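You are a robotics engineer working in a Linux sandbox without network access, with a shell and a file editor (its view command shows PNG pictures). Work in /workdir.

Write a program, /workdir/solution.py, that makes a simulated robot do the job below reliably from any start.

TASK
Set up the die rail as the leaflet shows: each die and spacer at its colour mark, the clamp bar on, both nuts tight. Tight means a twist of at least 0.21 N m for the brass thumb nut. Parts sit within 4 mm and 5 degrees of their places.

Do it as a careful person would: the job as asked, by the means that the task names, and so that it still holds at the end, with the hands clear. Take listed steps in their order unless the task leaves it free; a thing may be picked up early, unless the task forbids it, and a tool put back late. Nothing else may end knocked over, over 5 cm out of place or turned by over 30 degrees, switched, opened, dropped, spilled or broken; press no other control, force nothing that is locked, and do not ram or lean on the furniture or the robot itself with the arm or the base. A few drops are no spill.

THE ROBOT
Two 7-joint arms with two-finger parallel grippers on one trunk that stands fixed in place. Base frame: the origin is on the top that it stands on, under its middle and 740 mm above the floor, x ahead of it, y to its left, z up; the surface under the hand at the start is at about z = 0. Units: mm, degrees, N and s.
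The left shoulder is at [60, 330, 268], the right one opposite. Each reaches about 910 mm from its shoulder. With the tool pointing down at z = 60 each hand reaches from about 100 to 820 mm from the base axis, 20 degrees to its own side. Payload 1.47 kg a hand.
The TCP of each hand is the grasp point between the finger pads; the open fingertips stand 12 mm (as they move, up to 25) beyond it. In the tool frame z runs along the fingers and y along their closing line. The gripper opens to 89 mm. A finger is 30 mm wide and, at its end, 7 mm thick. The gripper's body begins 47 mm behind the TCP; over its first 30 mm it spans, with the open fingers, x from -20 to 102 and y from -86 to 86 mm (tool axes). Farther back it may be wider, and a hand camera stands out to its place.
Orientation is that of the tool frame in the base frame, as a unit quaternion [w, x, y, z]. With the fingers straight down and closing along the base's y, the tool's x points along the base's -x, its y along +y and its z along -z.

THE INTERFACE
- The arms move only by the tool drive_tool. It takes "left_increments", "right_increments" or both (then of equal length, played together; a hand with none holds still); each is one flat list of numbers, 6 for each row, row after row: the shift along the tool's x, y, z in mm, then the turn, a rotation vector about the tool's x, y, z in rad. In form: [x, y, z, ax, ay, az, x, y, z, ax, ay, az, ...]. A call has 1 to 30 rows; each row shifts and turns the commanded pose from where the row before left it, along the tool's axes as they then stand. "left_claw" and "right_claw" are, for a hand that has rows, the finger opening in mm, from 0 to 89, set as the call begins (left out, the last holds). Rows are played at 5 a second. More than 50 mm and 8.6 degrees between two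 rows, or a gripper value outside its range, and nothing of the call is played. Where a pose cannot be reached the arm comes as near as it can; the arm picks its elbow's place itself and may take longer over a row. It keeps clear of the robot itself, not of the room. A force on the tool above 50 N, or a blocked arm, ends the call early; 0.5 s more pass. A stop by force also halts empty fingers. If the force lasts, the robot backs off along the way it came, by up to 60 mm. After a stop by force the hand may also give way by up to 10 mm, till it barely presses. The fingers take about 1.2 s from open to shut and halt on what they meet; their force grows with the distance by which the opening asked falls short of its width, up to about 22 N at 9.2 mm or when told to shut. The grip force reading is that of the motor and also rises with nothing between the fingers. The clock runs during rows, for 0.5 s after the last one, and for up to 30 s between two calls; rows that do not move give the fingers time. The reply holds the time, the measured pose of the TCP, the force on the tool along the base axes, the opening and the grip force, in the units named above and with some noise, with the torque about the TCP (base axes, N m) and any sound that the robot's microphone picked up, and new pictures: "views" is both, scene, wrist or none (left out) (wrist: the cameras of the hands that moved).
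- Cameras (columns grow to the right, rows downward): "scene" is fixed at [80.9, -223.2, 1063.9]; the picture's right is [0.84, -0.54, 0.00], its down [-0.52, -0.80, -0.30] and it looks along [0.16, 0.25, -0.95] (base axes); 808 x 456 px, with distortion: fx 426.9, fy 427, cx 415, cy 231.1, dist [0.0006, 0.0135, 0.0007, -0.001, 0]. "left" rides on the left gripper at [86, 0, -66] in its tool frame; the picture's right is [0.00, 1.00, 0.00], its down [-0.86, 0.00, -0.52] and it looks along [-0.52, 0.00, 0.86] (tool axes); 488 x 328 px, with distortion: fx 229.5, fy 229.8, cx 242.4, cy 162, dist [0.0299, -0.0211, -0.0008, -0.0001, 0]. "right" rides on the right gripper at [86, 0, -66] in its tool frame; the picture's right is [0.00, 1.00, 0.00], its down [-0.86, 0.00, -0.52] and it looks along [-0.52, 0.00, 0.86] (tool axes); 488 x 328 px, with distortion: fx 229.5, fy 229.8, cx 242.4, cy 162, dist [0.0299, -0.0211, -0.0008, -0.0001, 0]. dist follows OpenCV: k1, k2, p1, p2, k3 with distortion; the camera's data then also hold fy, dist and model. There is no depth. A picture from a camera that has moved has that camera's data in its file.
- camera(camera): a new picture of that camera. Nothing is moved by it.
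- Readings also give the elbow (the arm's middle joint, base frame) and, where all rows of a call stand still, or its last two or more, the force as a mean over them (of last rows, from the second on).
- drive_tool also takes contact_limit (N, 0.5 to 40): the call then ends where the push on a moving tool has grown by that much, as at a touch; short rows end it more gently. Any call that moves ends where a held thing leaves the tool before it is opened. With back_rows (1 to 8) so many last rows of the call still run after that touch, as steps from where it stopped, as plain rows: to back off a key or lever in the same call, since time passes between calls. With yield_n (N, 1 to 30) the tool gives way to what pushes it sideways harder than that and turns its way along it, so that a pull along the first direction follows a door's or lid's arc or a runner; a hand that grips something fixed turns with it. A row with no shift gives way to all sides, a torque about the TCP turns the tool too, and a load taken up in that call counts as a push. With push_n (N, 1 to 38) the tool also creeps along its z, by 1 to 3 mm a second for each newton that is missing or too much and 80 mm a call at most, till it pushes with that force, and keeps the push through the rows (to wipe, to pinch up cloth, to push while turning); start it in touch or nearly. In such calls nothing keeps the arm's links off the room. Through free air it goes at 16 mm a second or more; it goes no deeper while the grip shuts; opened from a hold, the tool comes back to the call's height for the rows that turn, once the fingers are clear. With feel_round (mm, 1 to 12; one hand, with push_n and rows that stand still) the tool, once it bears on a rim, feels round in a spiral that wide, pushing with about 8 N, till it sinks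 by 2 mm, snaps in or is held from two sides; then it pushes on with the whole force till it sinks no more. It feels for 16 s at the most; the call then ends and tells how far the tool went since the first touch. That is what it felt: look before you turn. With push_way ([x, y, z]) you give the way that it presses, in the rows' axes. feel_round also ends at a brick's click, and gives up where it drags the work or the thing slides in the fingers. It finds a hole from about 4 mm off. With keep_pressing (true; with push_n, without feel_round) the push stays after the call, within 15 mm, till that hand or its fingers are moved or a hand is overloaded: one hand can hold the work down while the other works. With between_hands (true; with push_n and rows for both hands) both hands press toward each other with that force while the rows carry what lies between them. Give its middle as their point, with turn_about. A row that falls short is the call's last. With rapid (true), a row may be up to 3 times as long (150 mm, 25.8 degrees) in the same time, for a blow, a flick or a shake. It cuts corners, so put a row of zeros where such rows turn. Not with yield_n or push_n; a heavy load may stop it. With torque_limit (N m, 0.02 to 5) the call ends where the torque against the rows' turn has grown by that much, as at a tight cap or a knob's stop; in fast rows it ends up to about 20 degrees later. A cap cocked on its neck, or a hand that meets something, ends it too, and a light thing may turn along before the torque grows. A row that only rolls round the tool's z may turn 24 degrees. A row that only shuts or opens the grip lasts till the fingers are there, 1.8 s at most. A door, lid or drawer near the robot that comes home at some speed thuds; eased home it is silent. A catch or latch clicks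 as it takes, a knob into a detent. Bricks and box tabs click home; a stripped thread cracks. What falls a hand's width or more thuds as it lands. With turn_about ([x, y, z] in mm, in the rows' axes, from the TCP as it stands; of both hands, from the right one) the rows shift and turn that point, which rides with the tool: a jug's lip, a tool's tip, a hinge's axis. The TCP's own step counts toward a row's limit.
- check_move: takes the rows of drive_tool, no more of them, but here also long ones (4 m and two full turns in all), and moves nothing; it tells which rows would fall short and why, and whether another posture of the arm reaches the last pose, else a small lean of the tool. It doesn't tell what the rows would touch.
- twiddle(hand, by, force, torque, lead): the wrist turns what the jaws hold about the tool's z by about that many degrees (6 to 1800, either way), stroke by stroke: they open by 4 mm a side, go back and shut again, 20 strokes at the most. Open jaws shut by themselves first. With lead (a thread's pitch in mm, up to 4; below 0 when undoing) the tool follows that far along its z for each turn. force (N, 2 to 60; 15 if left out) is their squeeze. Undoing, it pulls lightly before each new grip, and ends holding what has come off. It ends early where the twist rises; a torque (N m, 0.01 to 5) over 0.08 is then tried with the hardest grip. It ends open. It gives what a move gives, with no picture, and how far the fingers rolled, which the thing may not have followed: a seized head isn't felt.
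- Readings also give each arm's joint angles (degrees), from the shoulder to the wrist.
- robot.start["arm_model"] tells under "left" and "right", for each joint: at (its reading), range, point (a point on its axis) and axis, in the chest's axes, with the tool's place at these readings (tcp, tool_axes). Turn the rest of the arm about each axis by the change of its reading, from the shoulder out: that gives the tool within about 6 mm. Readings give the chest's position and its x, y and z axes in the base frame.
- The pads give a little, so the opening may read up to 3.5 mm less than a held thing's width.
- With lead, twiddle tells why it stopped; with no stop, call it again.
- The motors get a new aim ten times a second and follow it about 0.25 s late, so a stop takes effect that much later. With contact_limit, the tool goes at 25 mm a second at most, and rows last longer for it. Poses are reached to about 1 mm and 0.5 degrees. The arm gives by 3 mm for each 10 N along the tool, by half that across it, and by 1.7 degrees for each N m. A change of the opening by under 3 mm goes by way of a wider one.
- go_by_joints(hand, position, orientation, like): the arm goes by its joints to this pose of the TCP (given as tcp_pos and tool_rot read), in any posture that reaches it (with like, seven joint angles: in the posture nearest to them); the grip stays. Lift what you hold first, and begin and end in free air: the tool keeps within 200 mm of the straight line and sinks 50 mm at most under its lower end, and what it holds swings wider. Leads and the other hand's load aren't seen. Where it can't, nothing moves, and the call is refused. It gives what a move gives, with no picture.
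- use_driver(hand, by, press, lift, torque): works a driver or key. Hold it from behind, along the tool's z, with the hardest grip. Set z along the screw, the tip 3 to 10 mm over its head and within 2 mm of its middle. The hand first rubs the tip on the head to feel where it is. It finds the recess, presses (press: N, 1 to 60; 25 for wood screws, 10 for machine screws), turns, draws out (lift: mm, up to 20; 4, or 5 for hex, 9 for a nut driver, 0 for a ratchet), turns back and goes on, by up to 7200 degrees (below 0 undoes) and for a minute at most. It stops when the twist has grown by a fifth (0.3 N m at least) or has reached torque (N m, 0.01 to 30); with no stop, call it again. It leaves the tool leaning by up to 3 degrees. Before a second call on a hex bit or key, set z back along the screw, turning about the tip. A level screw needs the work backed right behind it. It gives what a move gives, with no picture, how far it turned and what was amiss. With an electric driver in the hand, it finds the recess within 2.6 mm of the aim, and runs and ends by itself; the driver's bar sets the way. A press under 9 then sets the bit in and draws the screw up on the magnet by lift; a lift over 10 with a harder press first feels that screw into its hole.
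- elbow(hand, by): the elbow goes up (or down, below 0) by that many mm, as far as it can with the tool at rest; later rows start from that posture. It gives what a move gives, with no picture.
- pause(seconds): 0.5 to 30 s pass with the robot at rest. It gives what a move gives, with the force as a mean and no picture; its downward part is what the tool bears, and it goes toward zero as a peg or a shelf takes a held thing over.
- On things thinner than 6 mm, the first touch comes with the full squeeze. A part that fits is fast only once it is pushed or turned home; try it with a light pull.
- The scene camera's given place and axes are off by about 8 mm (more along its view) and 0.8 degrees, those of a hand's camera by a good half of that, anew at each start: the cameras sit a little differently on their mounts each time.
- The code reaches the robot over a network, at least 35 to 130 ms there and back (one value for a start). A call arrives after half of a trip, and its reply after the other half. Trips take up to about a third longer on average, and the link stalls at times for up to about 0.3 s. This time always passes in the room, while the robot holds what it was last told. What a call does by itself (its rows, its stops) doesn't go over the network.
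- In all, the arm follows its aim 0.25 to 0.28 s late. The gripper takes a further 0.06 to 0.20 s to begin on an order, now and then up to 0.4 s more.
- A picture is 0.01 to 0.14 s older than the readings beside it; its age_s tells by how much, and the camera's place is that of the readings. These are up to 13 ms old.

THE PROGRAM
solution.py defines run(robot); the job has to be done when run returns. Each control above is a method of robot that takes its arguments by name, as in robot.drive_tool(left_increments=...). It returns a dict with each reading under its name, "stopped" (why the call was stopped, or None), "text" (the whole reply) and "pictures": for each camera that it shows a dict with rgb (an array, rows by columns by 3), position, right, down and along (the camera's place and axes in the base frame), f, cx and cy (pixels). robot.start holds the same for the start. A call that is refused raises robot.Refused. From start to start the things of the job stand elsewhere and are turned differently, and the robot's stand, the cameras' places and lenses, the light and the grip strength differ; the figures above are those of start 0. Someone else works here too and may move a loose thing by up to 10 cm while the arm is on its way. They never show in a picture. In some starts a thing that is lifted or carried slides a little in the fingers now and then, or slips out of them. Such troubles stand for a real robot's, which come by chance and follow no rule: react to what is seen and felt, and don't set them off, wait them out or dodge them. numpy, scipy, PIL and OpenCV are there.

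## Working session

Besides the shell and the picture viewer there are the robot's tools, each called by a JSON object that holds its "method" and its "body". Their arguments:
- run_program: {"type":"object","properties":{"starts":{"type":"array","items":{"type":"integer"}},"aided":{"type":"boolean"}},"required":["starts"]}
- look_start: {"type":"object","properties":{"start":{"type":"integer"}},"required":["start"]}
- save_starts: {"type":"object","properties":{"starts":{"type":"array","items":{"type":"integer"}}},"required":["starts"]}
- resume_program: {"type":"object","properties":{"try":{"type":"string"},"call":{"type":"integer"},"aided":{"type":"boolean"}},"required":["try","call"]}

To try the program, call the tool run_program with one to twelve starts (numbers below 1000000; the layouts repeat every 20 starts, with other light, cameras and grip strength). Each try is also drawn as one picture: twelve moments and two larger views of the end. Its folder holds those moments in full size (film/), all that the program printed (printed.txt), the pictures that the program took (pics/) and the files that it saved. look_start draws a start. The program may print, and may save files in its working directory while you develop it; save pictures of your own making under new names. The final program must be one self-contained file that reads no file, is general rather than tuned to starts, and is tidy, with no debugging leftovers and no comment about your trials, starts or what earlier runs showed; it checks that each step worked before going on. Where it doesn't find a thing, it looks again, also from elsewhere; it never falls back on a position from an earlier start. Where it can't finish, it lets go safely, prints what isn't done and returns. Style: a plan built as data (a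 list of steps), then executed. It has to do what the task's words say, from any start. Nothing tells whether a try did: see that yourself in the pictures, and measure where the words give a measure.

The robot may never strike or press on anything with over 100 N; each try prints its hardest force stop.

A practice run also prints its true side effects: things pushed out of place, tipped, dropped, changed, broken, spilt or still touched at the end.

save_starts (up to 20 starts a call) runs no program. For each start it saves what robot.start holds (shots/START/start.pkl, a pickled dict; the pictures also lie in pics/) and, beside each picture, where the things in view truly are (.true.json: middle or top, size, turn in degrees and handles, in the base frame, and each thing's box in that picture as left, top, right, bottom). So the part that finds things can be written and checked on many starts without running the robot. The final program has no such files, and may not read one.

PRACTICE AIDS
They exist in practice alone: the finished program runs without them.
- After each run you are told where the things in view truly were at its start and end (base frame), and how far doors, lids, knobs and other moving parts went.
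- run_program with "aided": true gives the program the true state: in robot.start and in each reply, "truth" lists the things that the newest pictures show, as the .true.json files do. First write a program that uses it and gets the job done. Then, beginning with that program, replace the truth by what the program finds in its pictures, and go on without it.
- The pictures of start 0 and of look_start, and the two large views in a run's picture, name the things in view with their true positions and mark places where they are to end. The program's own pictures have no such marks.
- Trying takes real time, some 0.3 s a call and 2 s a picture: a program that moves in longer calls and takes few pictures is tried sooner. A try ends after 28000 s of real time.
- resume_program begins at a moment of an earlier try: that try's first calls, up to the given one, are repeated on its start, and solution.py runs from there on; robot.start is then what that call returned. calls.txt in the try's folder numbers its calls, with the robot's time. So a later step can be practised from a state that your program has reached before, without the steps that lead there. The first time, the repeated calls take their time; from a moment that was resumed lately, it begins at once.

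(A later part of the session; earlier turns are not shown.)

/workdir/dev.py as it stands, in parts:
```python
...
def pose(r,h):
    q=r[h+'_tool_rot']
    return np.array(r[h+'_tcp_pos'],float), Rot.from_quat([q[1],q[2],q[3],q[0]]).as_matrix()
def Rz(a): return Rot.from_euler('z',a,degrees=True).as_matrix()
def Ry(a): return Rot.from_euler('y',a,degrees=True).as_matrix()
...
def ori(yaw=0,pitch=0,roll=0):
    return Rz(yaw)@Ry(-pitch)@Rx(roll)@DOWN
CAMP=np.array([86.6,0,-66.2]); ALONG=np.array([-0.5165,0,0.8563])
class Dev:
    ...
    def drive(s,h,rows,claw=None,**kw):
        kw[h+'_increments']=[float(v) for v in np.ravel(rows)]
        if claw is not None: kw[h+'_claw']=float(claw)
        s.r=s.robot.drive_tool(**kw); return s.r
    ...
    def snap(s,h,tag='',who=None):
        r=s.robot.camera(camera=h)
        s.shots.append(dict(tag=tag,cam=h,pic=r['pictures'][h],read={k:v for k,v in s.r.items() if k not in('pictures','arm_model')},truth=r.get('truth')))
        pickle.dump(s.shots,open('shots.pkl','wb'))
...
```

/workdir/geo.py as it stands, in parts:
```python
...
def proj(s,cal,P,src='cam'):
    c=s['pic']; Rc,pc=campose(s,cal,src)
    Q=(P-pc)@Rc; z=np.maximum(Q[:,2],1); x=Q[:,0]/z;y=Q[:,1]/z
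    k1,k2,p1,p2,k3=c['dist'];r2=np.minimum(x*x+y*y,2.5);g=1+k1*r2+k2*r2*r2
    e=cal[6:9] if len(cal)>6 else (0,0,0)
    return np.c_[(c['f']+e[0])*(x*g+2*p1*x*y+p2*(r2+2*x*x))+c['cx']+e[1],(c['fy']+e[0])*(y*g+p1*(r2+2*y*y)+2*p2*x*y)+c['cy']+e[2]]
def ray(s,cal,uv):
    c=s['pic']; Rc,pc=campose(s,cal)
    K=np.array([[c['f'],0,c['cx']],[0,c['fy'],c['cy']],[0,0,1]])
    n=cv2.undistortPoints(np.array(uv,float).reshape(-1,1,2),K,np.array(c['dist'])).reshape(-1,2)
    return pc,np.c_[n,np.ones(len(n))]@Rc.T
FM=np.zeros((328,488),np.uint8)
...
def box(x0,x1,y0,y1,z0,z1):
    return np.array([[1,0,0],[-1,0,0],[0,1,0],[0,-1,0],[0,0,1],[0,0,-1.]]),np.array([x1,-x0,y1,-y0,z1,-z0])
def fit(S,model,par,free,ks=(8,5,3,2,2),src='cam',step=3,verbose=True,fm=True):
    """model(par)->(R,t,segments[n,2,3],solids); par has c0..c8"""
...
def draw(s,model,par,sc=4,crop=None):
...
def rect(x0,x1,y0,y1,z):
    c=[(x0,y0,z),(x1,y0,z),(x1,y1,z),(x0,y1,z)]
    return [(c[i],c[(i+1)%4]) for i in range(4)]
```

View /workdir/view/a.png

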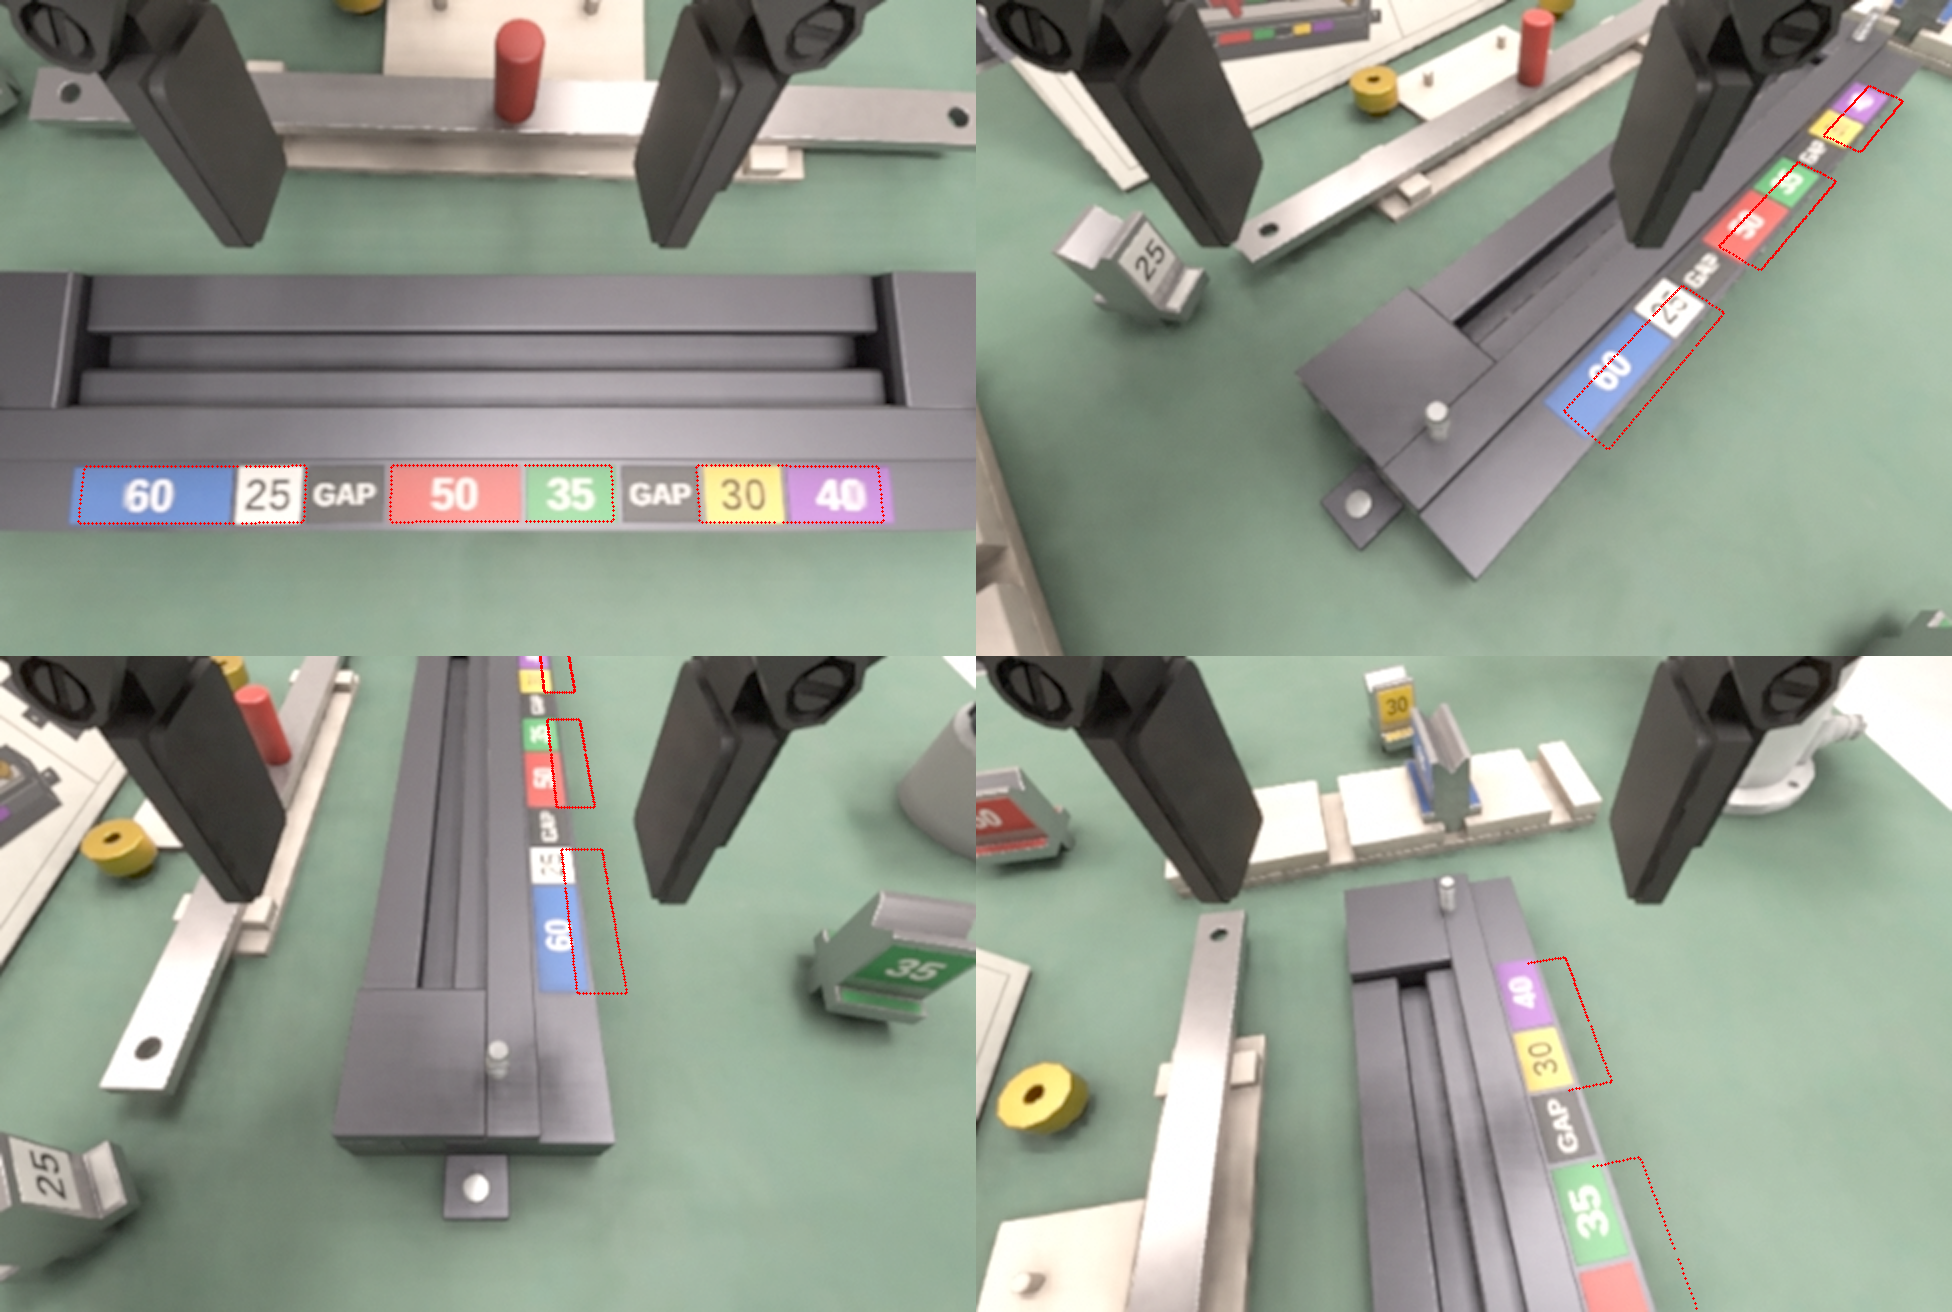

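```bash
cd /workdir; cat > t3.py <<'EOF'
from geo import *
S=pickle.load(open('runs/004_start0/shots.pkl','rb'))
L=np.array([60,25,30,50,35,30,30,40.]); g=.25
cen=np.cumsum(L+g)-(L+g)/2-(300+8*g)/2
def blobs(s):
    hsv=cv2.cvtColor(cv2.GaussianBlur(s['pic']['rgb'],(0,0),.7).astype(np.float32)/255,cv2.COLOR_RGB2HSV); H,Sa,V=hsv.transpose(2,0,1)
    out={}
    for i,m in {0:(H>205)&(H<240)&(Sa>.35),3:((H>345)|(H<12))&(Sa>.35),6:(H>38)&(H<60)&(Sa>.35),7:(H>265)&(H<305)&(Sa>.3)}.items():
        cs,_=cv2.findContours(cv2.morphologyEx((m&(V>.2)).astype(np.uint8),cv2.MORPH_CLOSE,np.ones((5,5))),cv2.RETR_EXTERNAL,cv2.CHAIN_APPROX_NONE)
        for c in cs:
            if len(c)<25 or c.min()<2 or c[:,0,0].max()>485 or c[:,0,1].max()>325 or FM[c[:,0,1],c[:,0,0]].any(): continue
            o,d=ray(s,np.zeros(6),cv2.convexHull(c)[:,0]); P=o+d*((28-o[2])/d[:,2])[:,None]
            M=cv2.moments(P[:,:2].astype(np.float32)); q=np.array([M['m10']/M['m00'],M['m01']/M['m00'],28])
            if np.hypot(q[0]-268,q[1]+cen[i])<25: out[i]=proj(s,np.zeros(6),q[None])[0]
    return out
V=S[:13]+[S[21]]; B=[blobs(s) for s in V]; print([len(b) for b in B])
def res(x):
    r=[]
    for s,b in zip(V,B):
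        if b: r.append((proj(s,x[:6],np.array([[cen[i],0,0] for i in b])@Rz(x[9]).T+x[6:9])-list(b.values())).ravel())
    return np.concatenate(r)
o=least_squares(res,[0,0,0,0,0,0,268,0,28,-90],loss='soft_l1'); print(o.x.round(2),np.median(abs(o.fun)))
par={'c%d'%i:o.x[i] for i in range(6)}; par.update(x=o.x[6],y=o.x[7],z=o.x[8],yaw=o.x[9],g=.25,m=.75,w=10.2)
def model(p):
    E=[]; c=np.cumsum(L+p['g'])-(L+p['g'])/2-(300+8*p['g'])/2
    for i in (0,1,3,4,6,7):
        r=rect(c[i]-L[i]/2+p['m'],c[i]+L[i]/2-p['m'],-p['w'],p['w'],0)
        E+=[r[0],r[2],r[3] if i in(0,3,6) else r[1]]
    return Rz(p['yaw']),np.array([p['x'],p['y'],p['z']]),E,[box(-210,210,12,80,-20,8)]
C=['c%d'%i for i in range(6)];G=['w','g','m']
p=fit(V,model,par,['x','y','yaw','z']+C+G,ks=(3,3,2,1.5))
pickle.dump(p,open('cal1.pkl','wb'))
fit(V,model,p,['x','y','yaw','z']+C+G+['c6','c7','c8'],ks=(2,2,1.5))
fit(V,model,p,['x','y','yaw','z']+C+G,ks=(3,2,1.5),src='tcp')
for s in V:
    q=fit([s],model,p,['x','y'],ks=(3,2),verbose=False); print(round(q['x']-p['x'],2),round(q['y']-p['y'],2),end=' | ')
EOF
time python3 t3.py
```

```text
[4, 2, 4, 2, 2, 4, 2, 1, 3, 4, 3, 2, 2, 3]
[-3.500e-01 -1.200e-01 -0.000e+00 -7.510e+00  2.330e+00 -1.790e+00
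  2.710e+02 -9.780e+00  2.478e+01 -8.992e+01] 0.26386024957922416
x=270.82 y=-9.80 yaw=-89.98 z=24.37 c0=-0.28 c1=-0.14 c2=-0.02 c3=-7.39 c4=2.34 c5=-1.64 w=10.15 g=0.22 m=0.76
med 0.184 [0.28, 0.08, 0.13, 0.15, 0.19, 0.25, 0.2, 0.24, 0.13, 0.14, 0.21, 0.21, 0.18, 0.23]
x=270.86 y=-9.87 yaw=-89.98 z=24.40 c0=-0.11 c1=-0.21 c2=-0.03 c3=-7.55 c4=2.20 c5=-0.42 w=10.16 g=0.22 m=0.78 c6=-1.35 c7=-0.48 c8=-0.88
med 0.176 [0.24, 0.14, 0.12, 0.16, 0.16, 0.22, 0.22, 0.24, 0.13, 0.17, 0.22, 0.15, 0.16, 0.25]
x=271.74 y=-10.07 yaw=-90.07 z=24.64 c0=-0.35 c1=-0.18 c2=-0.01 c3=-7.33 c4=2.07 c5=-1.86 w=10.15 g=0.25 m=0.79
med 0.187 [0.26, 0.13, 0.13, 0.1, 0.26, 0.52, 0.12, 0.18, 0.14, 0.13, 0.19, 1.05, 0.27, 0.22]
0.07 0.18 | 0.05 0.06 | -0.04 0.02 | 0.07 0.12 | -0.04 -0.3 | -0.09 -0.16 | 0.13 0.06 | -0.21 -0.03 | -0.02 -0.3 | 0.06 -0.33 | -0.2 -0.45 | 0.14 -0.07 | 0.07 -0.2 | 0.0 0.15 | 
real	0m7.397s
user	0m11.528s
sys	0m0.200s
```

```bash
cd /workdir; cat > t4.py <<'EOF'
from geo import *
S=pickle.load(open('runs/004_start0/shots.pkl','rb'))
par=pickle.load(open('cal1.pkl','rb'))
par.update(s0=45.3,s1=60,zs=24,yb=82.5,w0=13,w1=31.5,zw=32,xs=151,zt=32,xe=205,yf=-12.5,zf=12)
def model(p):
    s0,s1,zs,yb,w0,w1,zw,xs,zt,xe,yf=[p[k] for k in 's0 s1 zs yb w0 w1 zw xs zt xe yf'.split()]
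    E=[[(-xs,y,z),(xs,y,z)] for y,z in((s0,zs),(s1,zs),(yb,zs))]+[[(-xe,y,z),(xe,y,z)] for y,z in((w0,zw),(w1,zw),(yf,zs))]
    for k in(-1,1):
        E+=[[(k*xs,w1,zt),(k*xs,yb,zt)],[(k*xe,w1,zt),(k*xe,yb,zt)],[(k*xe,yb,zt),(k*xs,yb,zt)],[(k*xe,yf,zs),(k*xe,w0,zs)],[(k*xs,s1,zs),(k*xs,yb,zs)],[(k*xs,w1,zs),(k*xs,s0,zs)]]
    sol=[box(-xe,xe,yf,s0,0,zs),box(-xe,xe,s1,yb,0,zs),box(-xe,xe,w0,w1,0,zw),box(-xe,-xs,w1,yb,0,zt),box(xs,xe,w1,yb,0,zt)]
    return Rz(p['yaw']),np.array([p['x'],p['y'],0]),E,sol
V=S[:13]+[S[21]]
p=fit(V,model,par,'s0 s1 zs yb w0 w1 zw xs zt xe yf'.split(),ks=(4,3,3,2,2,1.5))
cv2.imwrite('view/a.png',np.vstack([np.hstack([draw(S[i],model,p,2) for i in ii]) for ii in((1,4),(8,12))]))
def prism(poly,x0,x1):
    poly=np.array(poly,float); e=np.roll(poly,-1,0)-poly; n=np.c_[e[:,1],-e[:,0]]; n/=np.linalg.norm(n,axis=1)[:,None]
    if ((poly.mean(0)-poly)*n).sum()>0: n=-n
    return np.vstack([np.c_[np.zeros(len(n)),n],[[1,0,0],[-1,0,0]]]),np.r_[(n*poly).sum(1),x1,-x0]
def die(p):
    t,f,b,z1,z2,H,v,zv,l=[p[k] for k in 't f b z1 z2 H v zv l'.split()]
    half=[(t,0),(t,z1),(f,z1),(f,z2),(b,z2),(b,H)]+([(v,H)] if v else [])
    pr=half+([(0,zv)] if v else [])+[(-a,c) for a,c in half[::-1]]
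    E=[[(-l,a,c),(l,a,c)] for a,c in pr]+[[(x,*pr[i-1]),(x,*pr[i])] for i in range(len(pr)) for x in(-l,l)]
    sol=[box(-l,l,-t,t,0,z2),box(-l,l,-f,f,z1,z2)]
    if v:
        sol+=[box(-l,l,-b,b,z1,zv)]+[prism([(0,z1),(k*b,z1),(k*b,H),(k*v,H),(0,zv)],-l,l) for k in(-1,1)]
        m=l-p['lm']
        for k in(-1,1):
            c=[(-m,k*(b+.1),p['la']),(m,k*(b+.1),p['la']),(m,k*(b+.1),p['lb']),(-m,k*(b+.1),p['lb'])]; E+=[(c[i-1],c[i]) for i in range(4)]
    else: sol+=[box(-l,l,-b,b,z1,H)]
    return Rz(p['yaw']),np.array([p['x'],p['y'],p['z']]),E,sol
q=dict(par); q.update(x=376,y=343,z=10,yaw=-94,t=6.5,f=20,b=12,z1=10,z2=16,H=52,v=9,zv=43,l=20,lm=2,la=24,lb=46)
W=[S[i] for i in(22,23,24,25,26,27,31)]
q=fit(W,die,q,['x','y','yaw','z'],ks=(4,3,2),step=2)
q=fit(W,die,q,'x y yaw f b z1 z2 H v zv l lm la lb'.split(),ks=(4,3,2,2,1.5),step=2)
r=dict(q); r.update(x=301,y=349,H=40,v=0,l=15)
r=fit(W,die,r,'x y yaw f b z1 z2 H l'.split(),ks=(4,3,2,2,1.5),step=2)
cv2.imwrite('view/b.png',np.vstack([np.hstack([draw(S[i],die,q,5,110) for i in (24,27,31)]),np.hstack([draw(S[i],die,r,5,110) for i in (25,27,31)])]))
EOF
time python3 t4.py
```

```text
s0=44.69 s1=60.70 zs=23.49 yb=82.93 w0=12.70 w1=31.14 zw=32.25 xs=153.62 zt=30.78 xe=209.77 yf=-12.78
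med 0.266 [0.34, 0.24, 0.3, 0.31, 0.23, 0.27, 0.14, 0.39, 0.16, 0.18, 0.31, 0.19, 0.26, 0.32]
x=376.01 y=342.99 yaw=-94.26 z=10.87
med 0.623 [0.67, 0.7, 0.58, 0.67, 0.27, 0.73, 0.77]
x=375.60 y=343.02 yaw=-94.44 f=19.52 b=11.95 z1=8.69 z2=17.53 H=50.89 v=7.88 zv=42.87 l=19.87 lm=1.86 la=24.98 lb=46.88
med 0.251 [0.32, 0.35, 0.18, 0.24, 0.25, 0.22, 0.32]
x=300.76 y=348.66 yaw=-94.39 f=19.86 b=11.79 z1=9.76 z2=16.65 H=38.74 l=14.86
med 0.221 [0.31, 0.21, 0.24, 0.17, 0.23, 0.23, 0.22]
real	0m14.323s
user	0m19.912s
sys	0m0.761s
```

View /workdir/view/a.png

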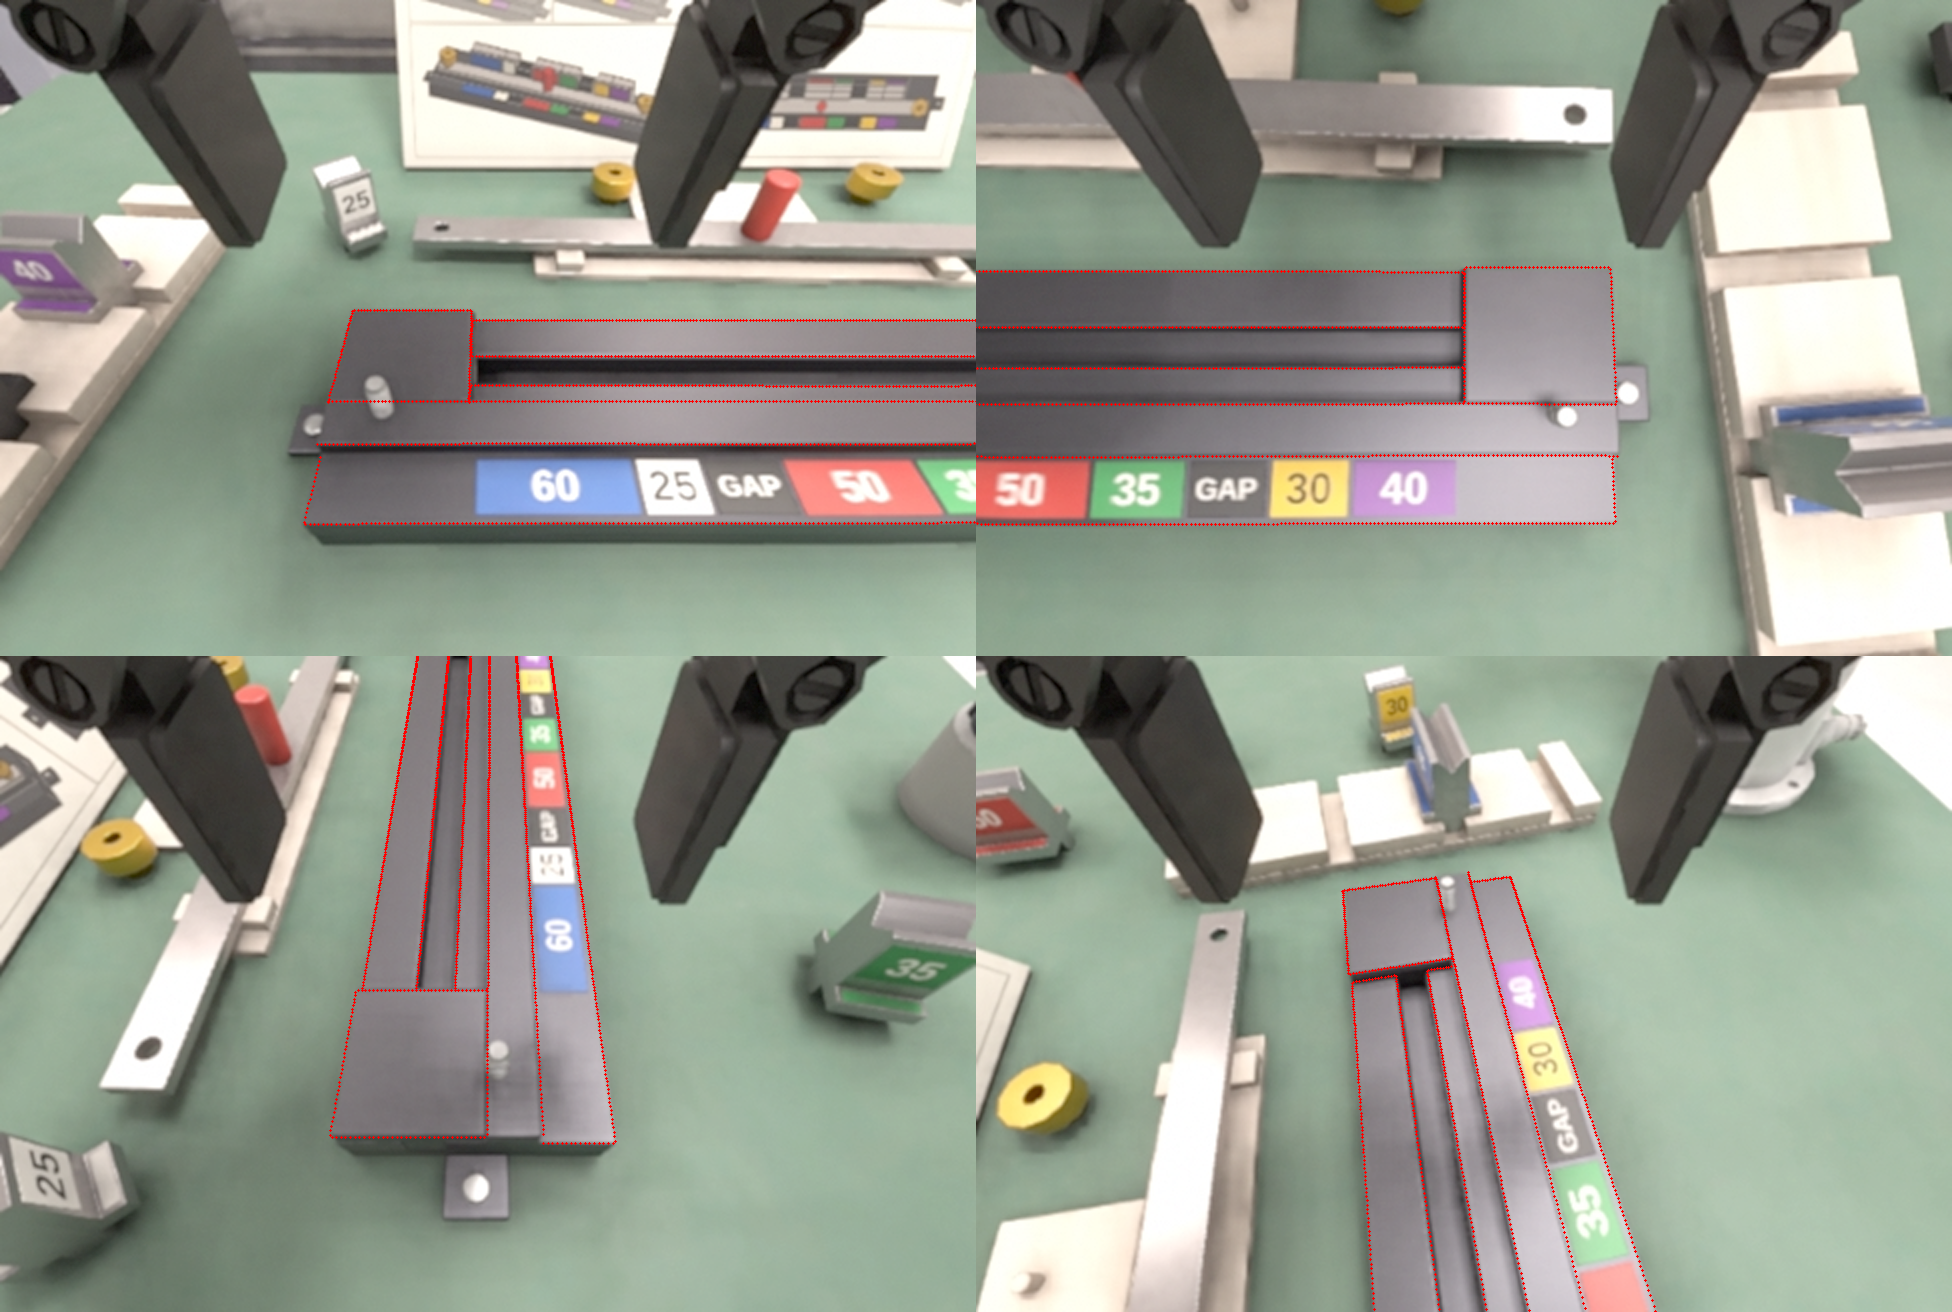

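View /workdir/view/b.png

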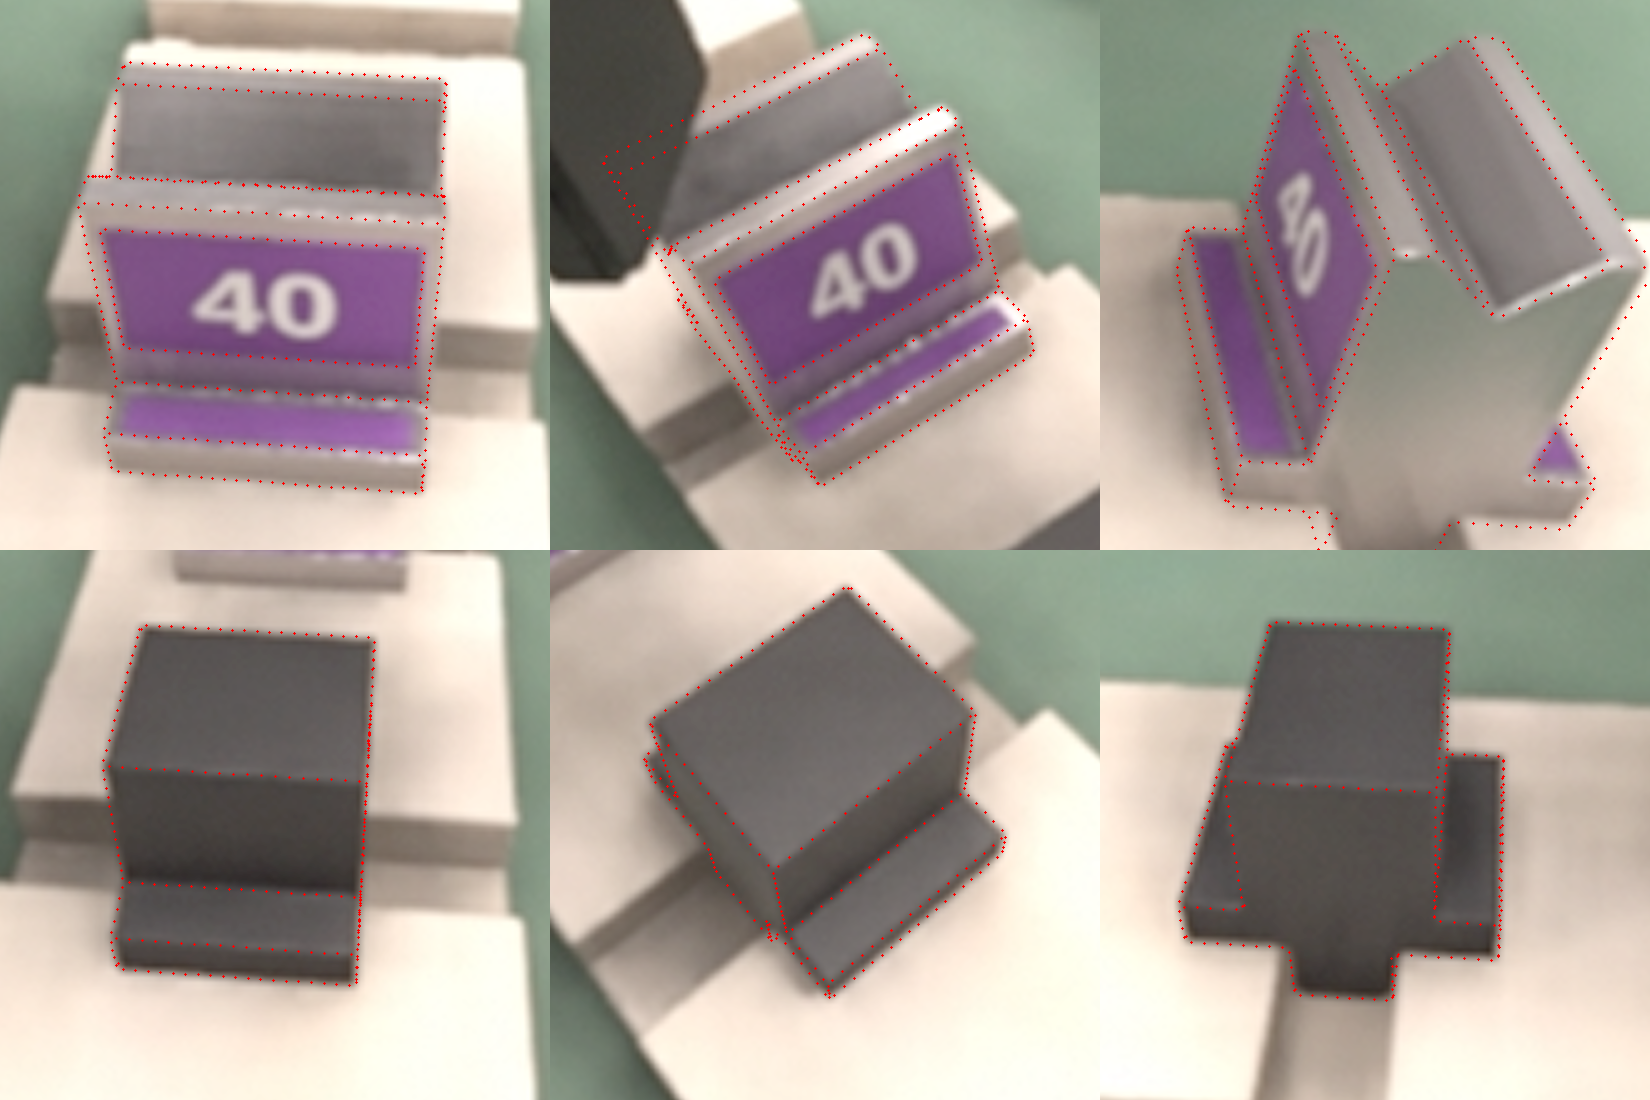

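```bash
cd /workdir; python3 -c "
import pickle, numpy as np, cv2
for s in range(20):
    st=pickle.load(open(f'shots/{s}/start.pkl','rb'))
    print(s,st['arm_model']['left']['point'][0],st['arm_model']['right']['point'][0],st['chest position'],st['left_tcp_pos'],st['right_tcp_pos'],st['left_joint angles'][6],st['right_joint angles'][6],st['pictures']['left']['f'],st['pictures']['left']['rgb'].shape[:2],st['pictures']['left']['dist'][:2],st['pictures']['right']['cx'],st['pictures']['right']['cy'])
ims=[pickle.load(open(f'shots/{s}/start.pkl','rb'))['pictures']['scene']['rgb'] for s in (4,7,9,17,18,19)]
cv2.imwrite('view/a.png',np.vstack([np.hstack(ims[i:i+2]) for i in (0,2,4)])[...,::-1])
"
```

```text
0 [60.0, 330.0, 0.0] [60.0, -330.0, 0.0] [0.1, -0.1, 268.0] [379.9, 94.8, 300.0] [403.1, -286.0, 364.3] -140.9 -136.7 229.5 (328, 488) [ 0.0299 -0.0211] 242.4 162.0
1 [60.0, 330.0, 0.0] [60.0, -330.0, 0.0] [-0.0, -0.1, 268.0] [380.3, 263.8, 331.3] [438.0, -149.6, 270.1] -143.9 -141.4 229.5 (328, 488) [ 0.0299 -0.0211] 242.4 162.0
2 [60.0, 330.0, 0.0] [60.0, -330.0, 0.0] [0.1, 0.1, 268.1] [442.0, 428.1, 326.4] [383.6, -79.2, 308.8] 156.3 -141.3 229.5 (328, 488) [ 0.0299 -0.0211] 242.4 162.0
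3 [60.0, 330.0, 0.0] [60.0, -330.0, 0.0] [-0.0, 0.1, 268.1] [429.2, 431.6, 266.8] [384.3, -75.4, 326.4] 161.2 -141.0 229.5 (328, 488) [ 0.0299 -0.0211] 242.4 162.0
4 [60.0, 330.0, 0.0] [60.0, -330.0, 0.0] [0.0, 0.0, 268.1] [387.1, 59.0, 320.6] [373.2, -273.6, 365.0] -141.4 -139.5 229.5 (328, 488) [ 0.0299 -0.0211] 242.4 162.0
5 [60.0, 330.0, 0.0] [60.0, -330.0, 0.0] [0.1, 0.1, 268.0] [423.9, 185.6, 296.1] [393.5, -243.3, 308.6] -154.1 -138.6 229.5 (328, 488) [ 0.0299 -0.0211] 242.4 162.0
6 [60.0, 330.0, 0.0] [60.0, -330.0, 0.0] [0.0, -0.0, 268.0] [362.8, 147.5, 339.5] [421.3, -191.4, 294.2] -138.4 -139.0 229.5 (328, 488) [ 0.0299 -0.0211] 242.4 162.0
7 [60.0, 330.0, 0.0] [60.0, -330.0, 0.0] [0.1, -0.0, 268.1] [355.9, 163.8, 331.7] [432.2, -165.2, 280.3] -138.1 -140.2 229.5 (328, 488) [ 0.0299 -0.0211] 242.4 162.0
8 [60.0, 330.0, 0.0] [60.0, -330.0, 0.0] [0.0, 0.1, 268.0] [385.0, 71.9, 353.1] [418.5, -331.7, 267.6] -141.3 156.0 229.5 (328, 488) [ 0.0299 -0.0211] 242.4 162.0
9 [60.0, 330.0, 0.0] [60.0, -330.0, 0.0] [-0.1, 0.1, 267.9] [462.9, -6.4, 326.5] [68.4, -730.6, 364.9] -139.2 93.1 229.5 (328, 488) [ 0.0299 -0.0211] 242.4 162.0
10 [60.0, 330.0, 0.0] [60.0, -330.0, 0.0] [-0.2, -0.1, 268.0] [461.2, 269.9, 257.0] [444.9, -127.2, 288.7] -145.2 -149.9 229.5 (328, 488) [ 0.0299 -0.0211] 242.4 162.0
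11 [60.0, 330.0, 0.0] [60.0, -330.0, 0.0] [-0.1, -0.1, 268.0] [462.7, -3.6, 350.5] [330.2, -374.2, 359.9] -138.5 146.7 229.5 (328, 488) [ 0.0299 -0.0211] 242.4 162.0
12 [60.0, 330.0, 0.0] [60.0, -330.0, 0.0] [-0.1, 0.0, 268.1] [401.0, 231.3, 305.0] [377.6, -103.2, 316.2] -135.0 -141.6 229.5 (328, 488) [ 0.0299 -0.0211] 242.4 162.0
13 [60.0, 330.0, 0.0] [60.0, -330.0, 0.0] [0.1, 0.1, 268.0] [426.0, 180.4, 286.2] [392.5, -244.6, 335.7] -153.9 -138.9 229.5 (328, 488) [ 0.0299 -0.0211] 242.4 162.0
14 [60.0, 330.0, 0.0] [60.0, -330.0, 0.0] [-0.0, -0.1, 267.8] [400.0, 233.1, 268.7] [383.3, -79.9, 310.5] -134.9 -140.8 229.5 (328, 488) [ 0.0299 -0.0211] 242.4 162.0
15 [60.0, 330.0, 0.0] [60.0, -330.0, 0.0] [-0.1, 0.1, 268.1] [442.2, 136.8, 277.4] [364.6, -141.9, 340.7] -150.3 -139.9 229.5 (328, 488) [ 0.0299 -0.0211] 242.4 162.0
16 [60.0, 330.0, 0.0] [60.0, -330.0, 0.0] [-0.2, 0.2, 267.8] [385.3, 369.5, 280.8] [461.8, -29.0, 309.9] 152.9 -142.4 229.5 (328, 488) [ 0.0299 -0.0211] 242.4 162.0
17 [60.0, 330.0, 0.0] [60.0, -330.0, 0.0] [0.1, -0.0, 268.1] [420.0, 194.4, 265.3] [368.5, -131.9, 344.2] -154.8 -138.9 229.5 (328, 488) [ 0.0299 -0.0211] 242.4 162.0
18 [60.0, 330.0, 0.0] [60.0, -330.0, 0.0] [0.2, -0.1, 268.0] [335.2, 202.2, 344.2] [383.1, -81.5, 298.0] -134.9 -141.2 229.5 (328, 488) [ 0.0299 -0.0211] 242.4 162.0
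19 [60.0, 330.0, 0.0] [60.0, -330.0, 0.0] [0.3, 0.1, 267.8] [362.1, 149.3, 333.5] [438.7, -147.2, 269.9] -137.6 -141.2 229.5 (328, 488) [ 0.0299 -0.0211] 242.4 162.0
```

View /workdir/view/a.png

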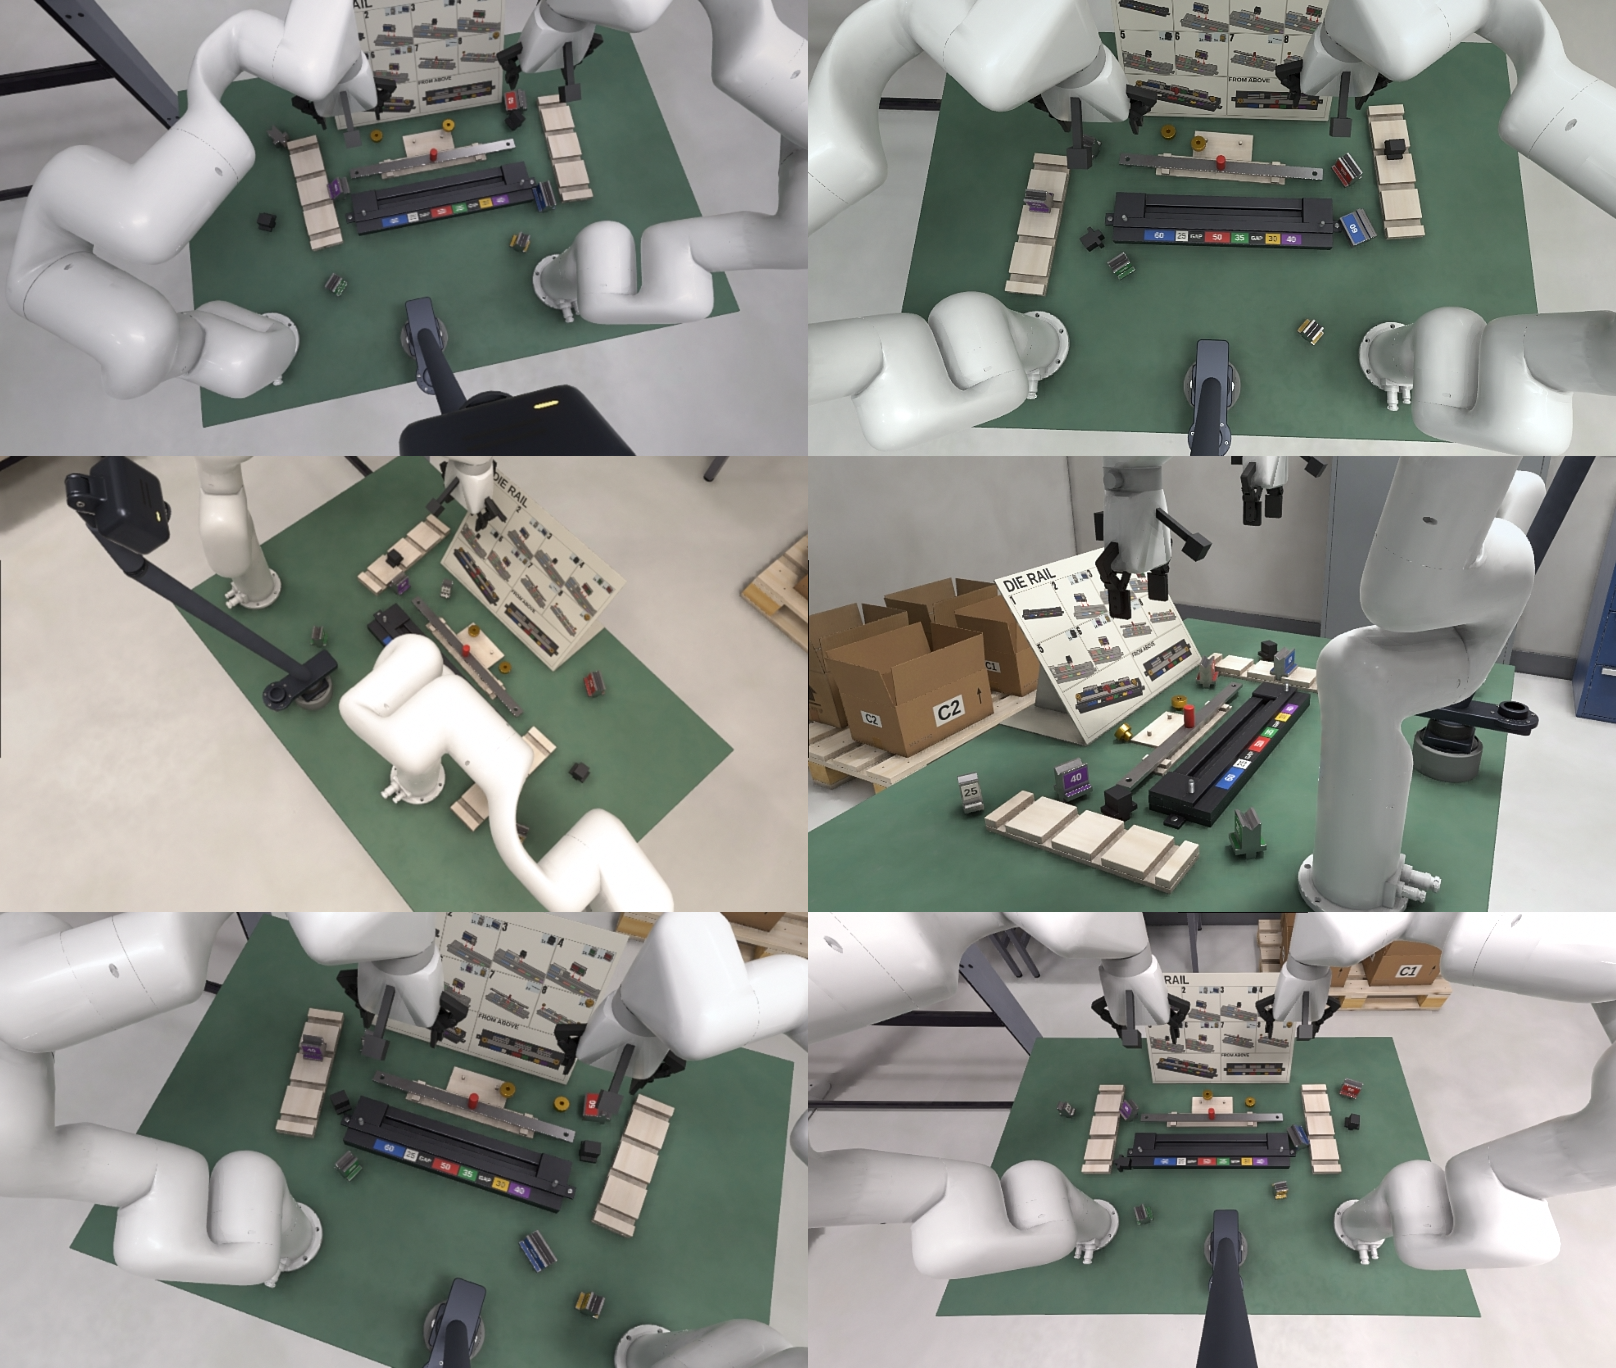

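```bash
cd /workdir; cat > kin.py <<'EOF'
from dev import *
def axrot(a,q):
    K=np.array([[0,-a[2],a[1]],[a[2],0,-a[0]],[-a[1],a[0],0]]); q=np.radians(q)[...,None,None]
    return np.eye(3)+np.sin(q)*K+(1-np.cos(q))*(K@K)
class Kin:
    def __init__(s,start,h):
        m=start['arm_model'][h]; s.at=np.array(m['at']); s.rng=np.array(m['range'])
        s.pt=np.array(m['point'])+start['chest position']; s.ax=np.array(m['axis']); s.ax/=np.linalg.norm(s.ax,axis=1)[:,None]
        s.tcp=np.array(m['tcp'])+start['chest position']; s.R=Rot.from_matrix(np.array(m['tool_axes']).T).as_matrix()
    def fk(s,q):
        q=np.array(q,float); R=np.eye(3); t=np.zeros(3); P=[];A=[]
        for i in range(7):
            P.append(R@s.pt[i]+t); A.append(R@s.ax[i]); r=axrot(s.ax[i],q[i]-s.at[i])
            t=R@(s.pt[i]-r@s.pt[i])+t; R=R@r
        return R@s.tcp+t,R@s.R,np.array(P),np.array(A)
    def ik(s,p,R,q0,pull=.3):
        q=np.array(q0,float)
        for it in range(60):
            p1,R1,P,A=s.fk(q); e=np.r_[p-p1,200*Rot.from_matrix(R@R1.T).as_rotvec()]
            J=np.vstack([np.cross(A,p1-P).T,200*A.T])*np.pi/180
            Ji=J.T@np.linalg.inv(J@J.T+.05*np.eye(6)); z=np.zeros(7); z[2]=-pull*q[2]*(it<45)
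            dq=Ji@e+z-Ji@(J@z); q+=dq*min(1,20/abs(dq).max())
        return q,np.linalg.norm(e)
    def nominal(s,p,R):
        sg=s.ax[0][2]; az=np.degrees(np.arctan2(*(p-s.pt[0])[1::-1])); q=np.array([sg*az,0,0,120,0,60,0.])
        _,R1,_,_=s.fk(q); D=R1.T@R; q[6]=np.degrees(np.arctan2(D[1,0]-D[0,1],D[0,0]+D[1,1]))*np.sign(s.ax[6]@s.R[:,2])
        q,e=s.ik(p,R,q); q[6]=(q[6]+180)%360-180
        return q,e
def quat(R):
    q=Rot.from_matrix(R).as_quat(); return [float(v) for v in q[[3,0,1,2]]]
class Dev2(Dev):
    def __init__(s,robot):
        super().__init__(robot); s.kin={h:Kin(robot.start,h) for h in('left','right')}
    def jgo(s,h,p,R):
        p=np.array(p,float); q,e=s.kin[h].nominal(p,R); t0=time.time()
        try: r=s.robot.go_by_joints(hand=h,position=[float(v) for v in p],orientation=quat(R),like=[float(v) for v in q])
        except s.robot.Refused as x: s.p('REFUSED',h,p,q.round(),x); return
        s.r=r; p1,R1=pose(r,h); pf=s.kin[h].fk(r[h+'_joint angles'])[0]
        s.p(r['t'],'J',h,p.round(),(p1-p).round(1),np.degrees(Rot.from_matrix(R.T@R1).as_rotvec()).round(1),r['stopped'],q.round(),np.round(r[h+'_joint angles']),(pf-p1).round(1),round(time.time()-t0,1))
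        return r
    def jlook(s,h,tgt,dist,yaw,pitch,tag='',roll=0):
        R=ori(yaw,pitch,roll); d=R@(Ry(6)@ALONG); c=np.array(tgt,float)-d*dist
        if s.jgo(h,c-R@CAMP,R): s.drive(h,[0]*6); s.snap(h,tag)
EOF
python3 -c "
from kin import *
st=pickle.load(open('shots/17/start.pkl','rb'))
for h in ('left','right'):
    k=Kin(st,h); p,R,P,A=k.fk(np.zeros(7)); print(p.round(1),R.round(3).tolist(),P.round(1).tolist(),A.round(3).tolist())
    print(k.nominal(np.array([330,0,100.]),ori(90)))
"
cat > solution.py <<'EOF'
import sys; sys.path.insert(0,'/workdir')
from kin import *
def run(robot):
    d=Dev2(robot); h='right'
    r=d.jgo('left',[300,450,300.],ori(180)); d.p(r['text'][-300:])
    c=np.array([280,90,24.])
    for y,yaw,pitch,dist in ((0,0,-20,300),(-100,0,10,200),(100,0,-20,180),(80,90,0,200),(-150,90,0,170),(-100,135,0,200),(-100,180,0,200),(0,-90,0,220),(-150,-90,0,170),(-150,-45,0,170)):
        d.jlook(h,c+[0,y,0],dist,yaw,pitch,'rail')
    for yaw,pitch in ((-45,0),(0,15),(0,-25),(90,10)): d.jlook(h,[474,0,11],150,yaw,pitch,'nut')
    for yaw,pitch in ((90,0),(0,0),(0,-20)): d.jlook(h,[490,130,11],160,yaw,pitch,'nut2')
    for yaw,pitch in ((0,0),(90,10)): d.jlook(h,[406,88,30],170,yaw,pitch,'bar')
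    for yaw,pitch in ((90,10),(0,0),(-90,0)): d.jlook(h,[406,-90,30],160,yaw,pitch,'barend')
    d.jlook(h,[500,-130,30],350,45,10,'leaf')
    d.jlook(h,[600,-150,100],300,90,25,'leaf')
    d.jlook(h,[385,-215,20],280,90,-10,'block')
    d.jgo(h,[330,-150,200],ori(90,58))
    for w in (89,50,24,0):
        d.jgo('left',[330,60,200],ori(90)); d.drive('left',[0]*6*6,claw=w); d.snap(h,'grip%d'%w); d.snap('left','own%d'%w)
    d.jgo('left',[330,60,200],ori(180)); d.drive('left',[0]*6*6,claw=24); d.snap(h,'gripside')
    d.jgo('left',[330,200,130],ori(180)); d.drive('left',[0]*6); d.snap(h,'gripside')
    d.jgo('left',[330,200,130],ori(90)); d.drive('left',[0]*6); d.snap(h,'gripfar')
EOF
```

```text
[ -40.9  330.1 1150.5] [[-1.0, 0.0, -0.0], [-0.0, -1.0, 0.0], [-0.0, 0.0, 1.0]] [[60.1, 330.0, 268.1], [60.1, 330.0, 268.1], [60.1, 330.0, 561.1], [112.6, 330.0, 561.2], [35.1, 330.1, 903.7], [35.1, 330.1, 903.7], [-40.9, 330.0, 1000.7]] [[0.0, 0.0, -1.0], [-0.0, 1.0, 0.0], [0.0, -0.0, -1.0], [0.0, 1.0, -0.0], [0.0, -0.0, -1.0], [-0.0, 1.0, -0.0], [0.0, -0.0, -1.0]]
(array([ 5.07205408e+01,  3.34311925e+00,  7.12624362e-07,  1.36303083e+02,
        8.90132579e-04,  4.03641470e+01, -3.92755078e+01]), np.float64(2.318542084457039e-13))
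[ -41.  -329.8 1150.6] [[-1.0, 0.0, -0.0], [-0.0, -1.0, 0.0], [-0.0, 0.0, 1.0]] [[60.1, -330.0, 268.1], [60.1, -330.0, 268.1], [60.1, -330.0, 561.1], [112.6, -330.0, 561.2], [35.0, -330.0, 903.8], [35.0, -330.0, 903.8], [-41.0, -329.9, 1000.8]] [[0.0, 0.0, 1.0], [-0.0, 1.0, 0.0], [0.0, -0.0, 1.0], [-0.0, 1.0, -0.0], [-0.0, 0.0, 1.0], [-0.0, 1.0, -0.0], [-0.0, 0.0, 1.0]]
(array([ 5.07203569e+01,  3.31522502e+00, -1.66599445e-06,  1.36325301e+02,
       -3.38674636e-03,  4.03667246e+01,  1.40728042e+02]), np.float64(2.0918436053894184e-13))
```

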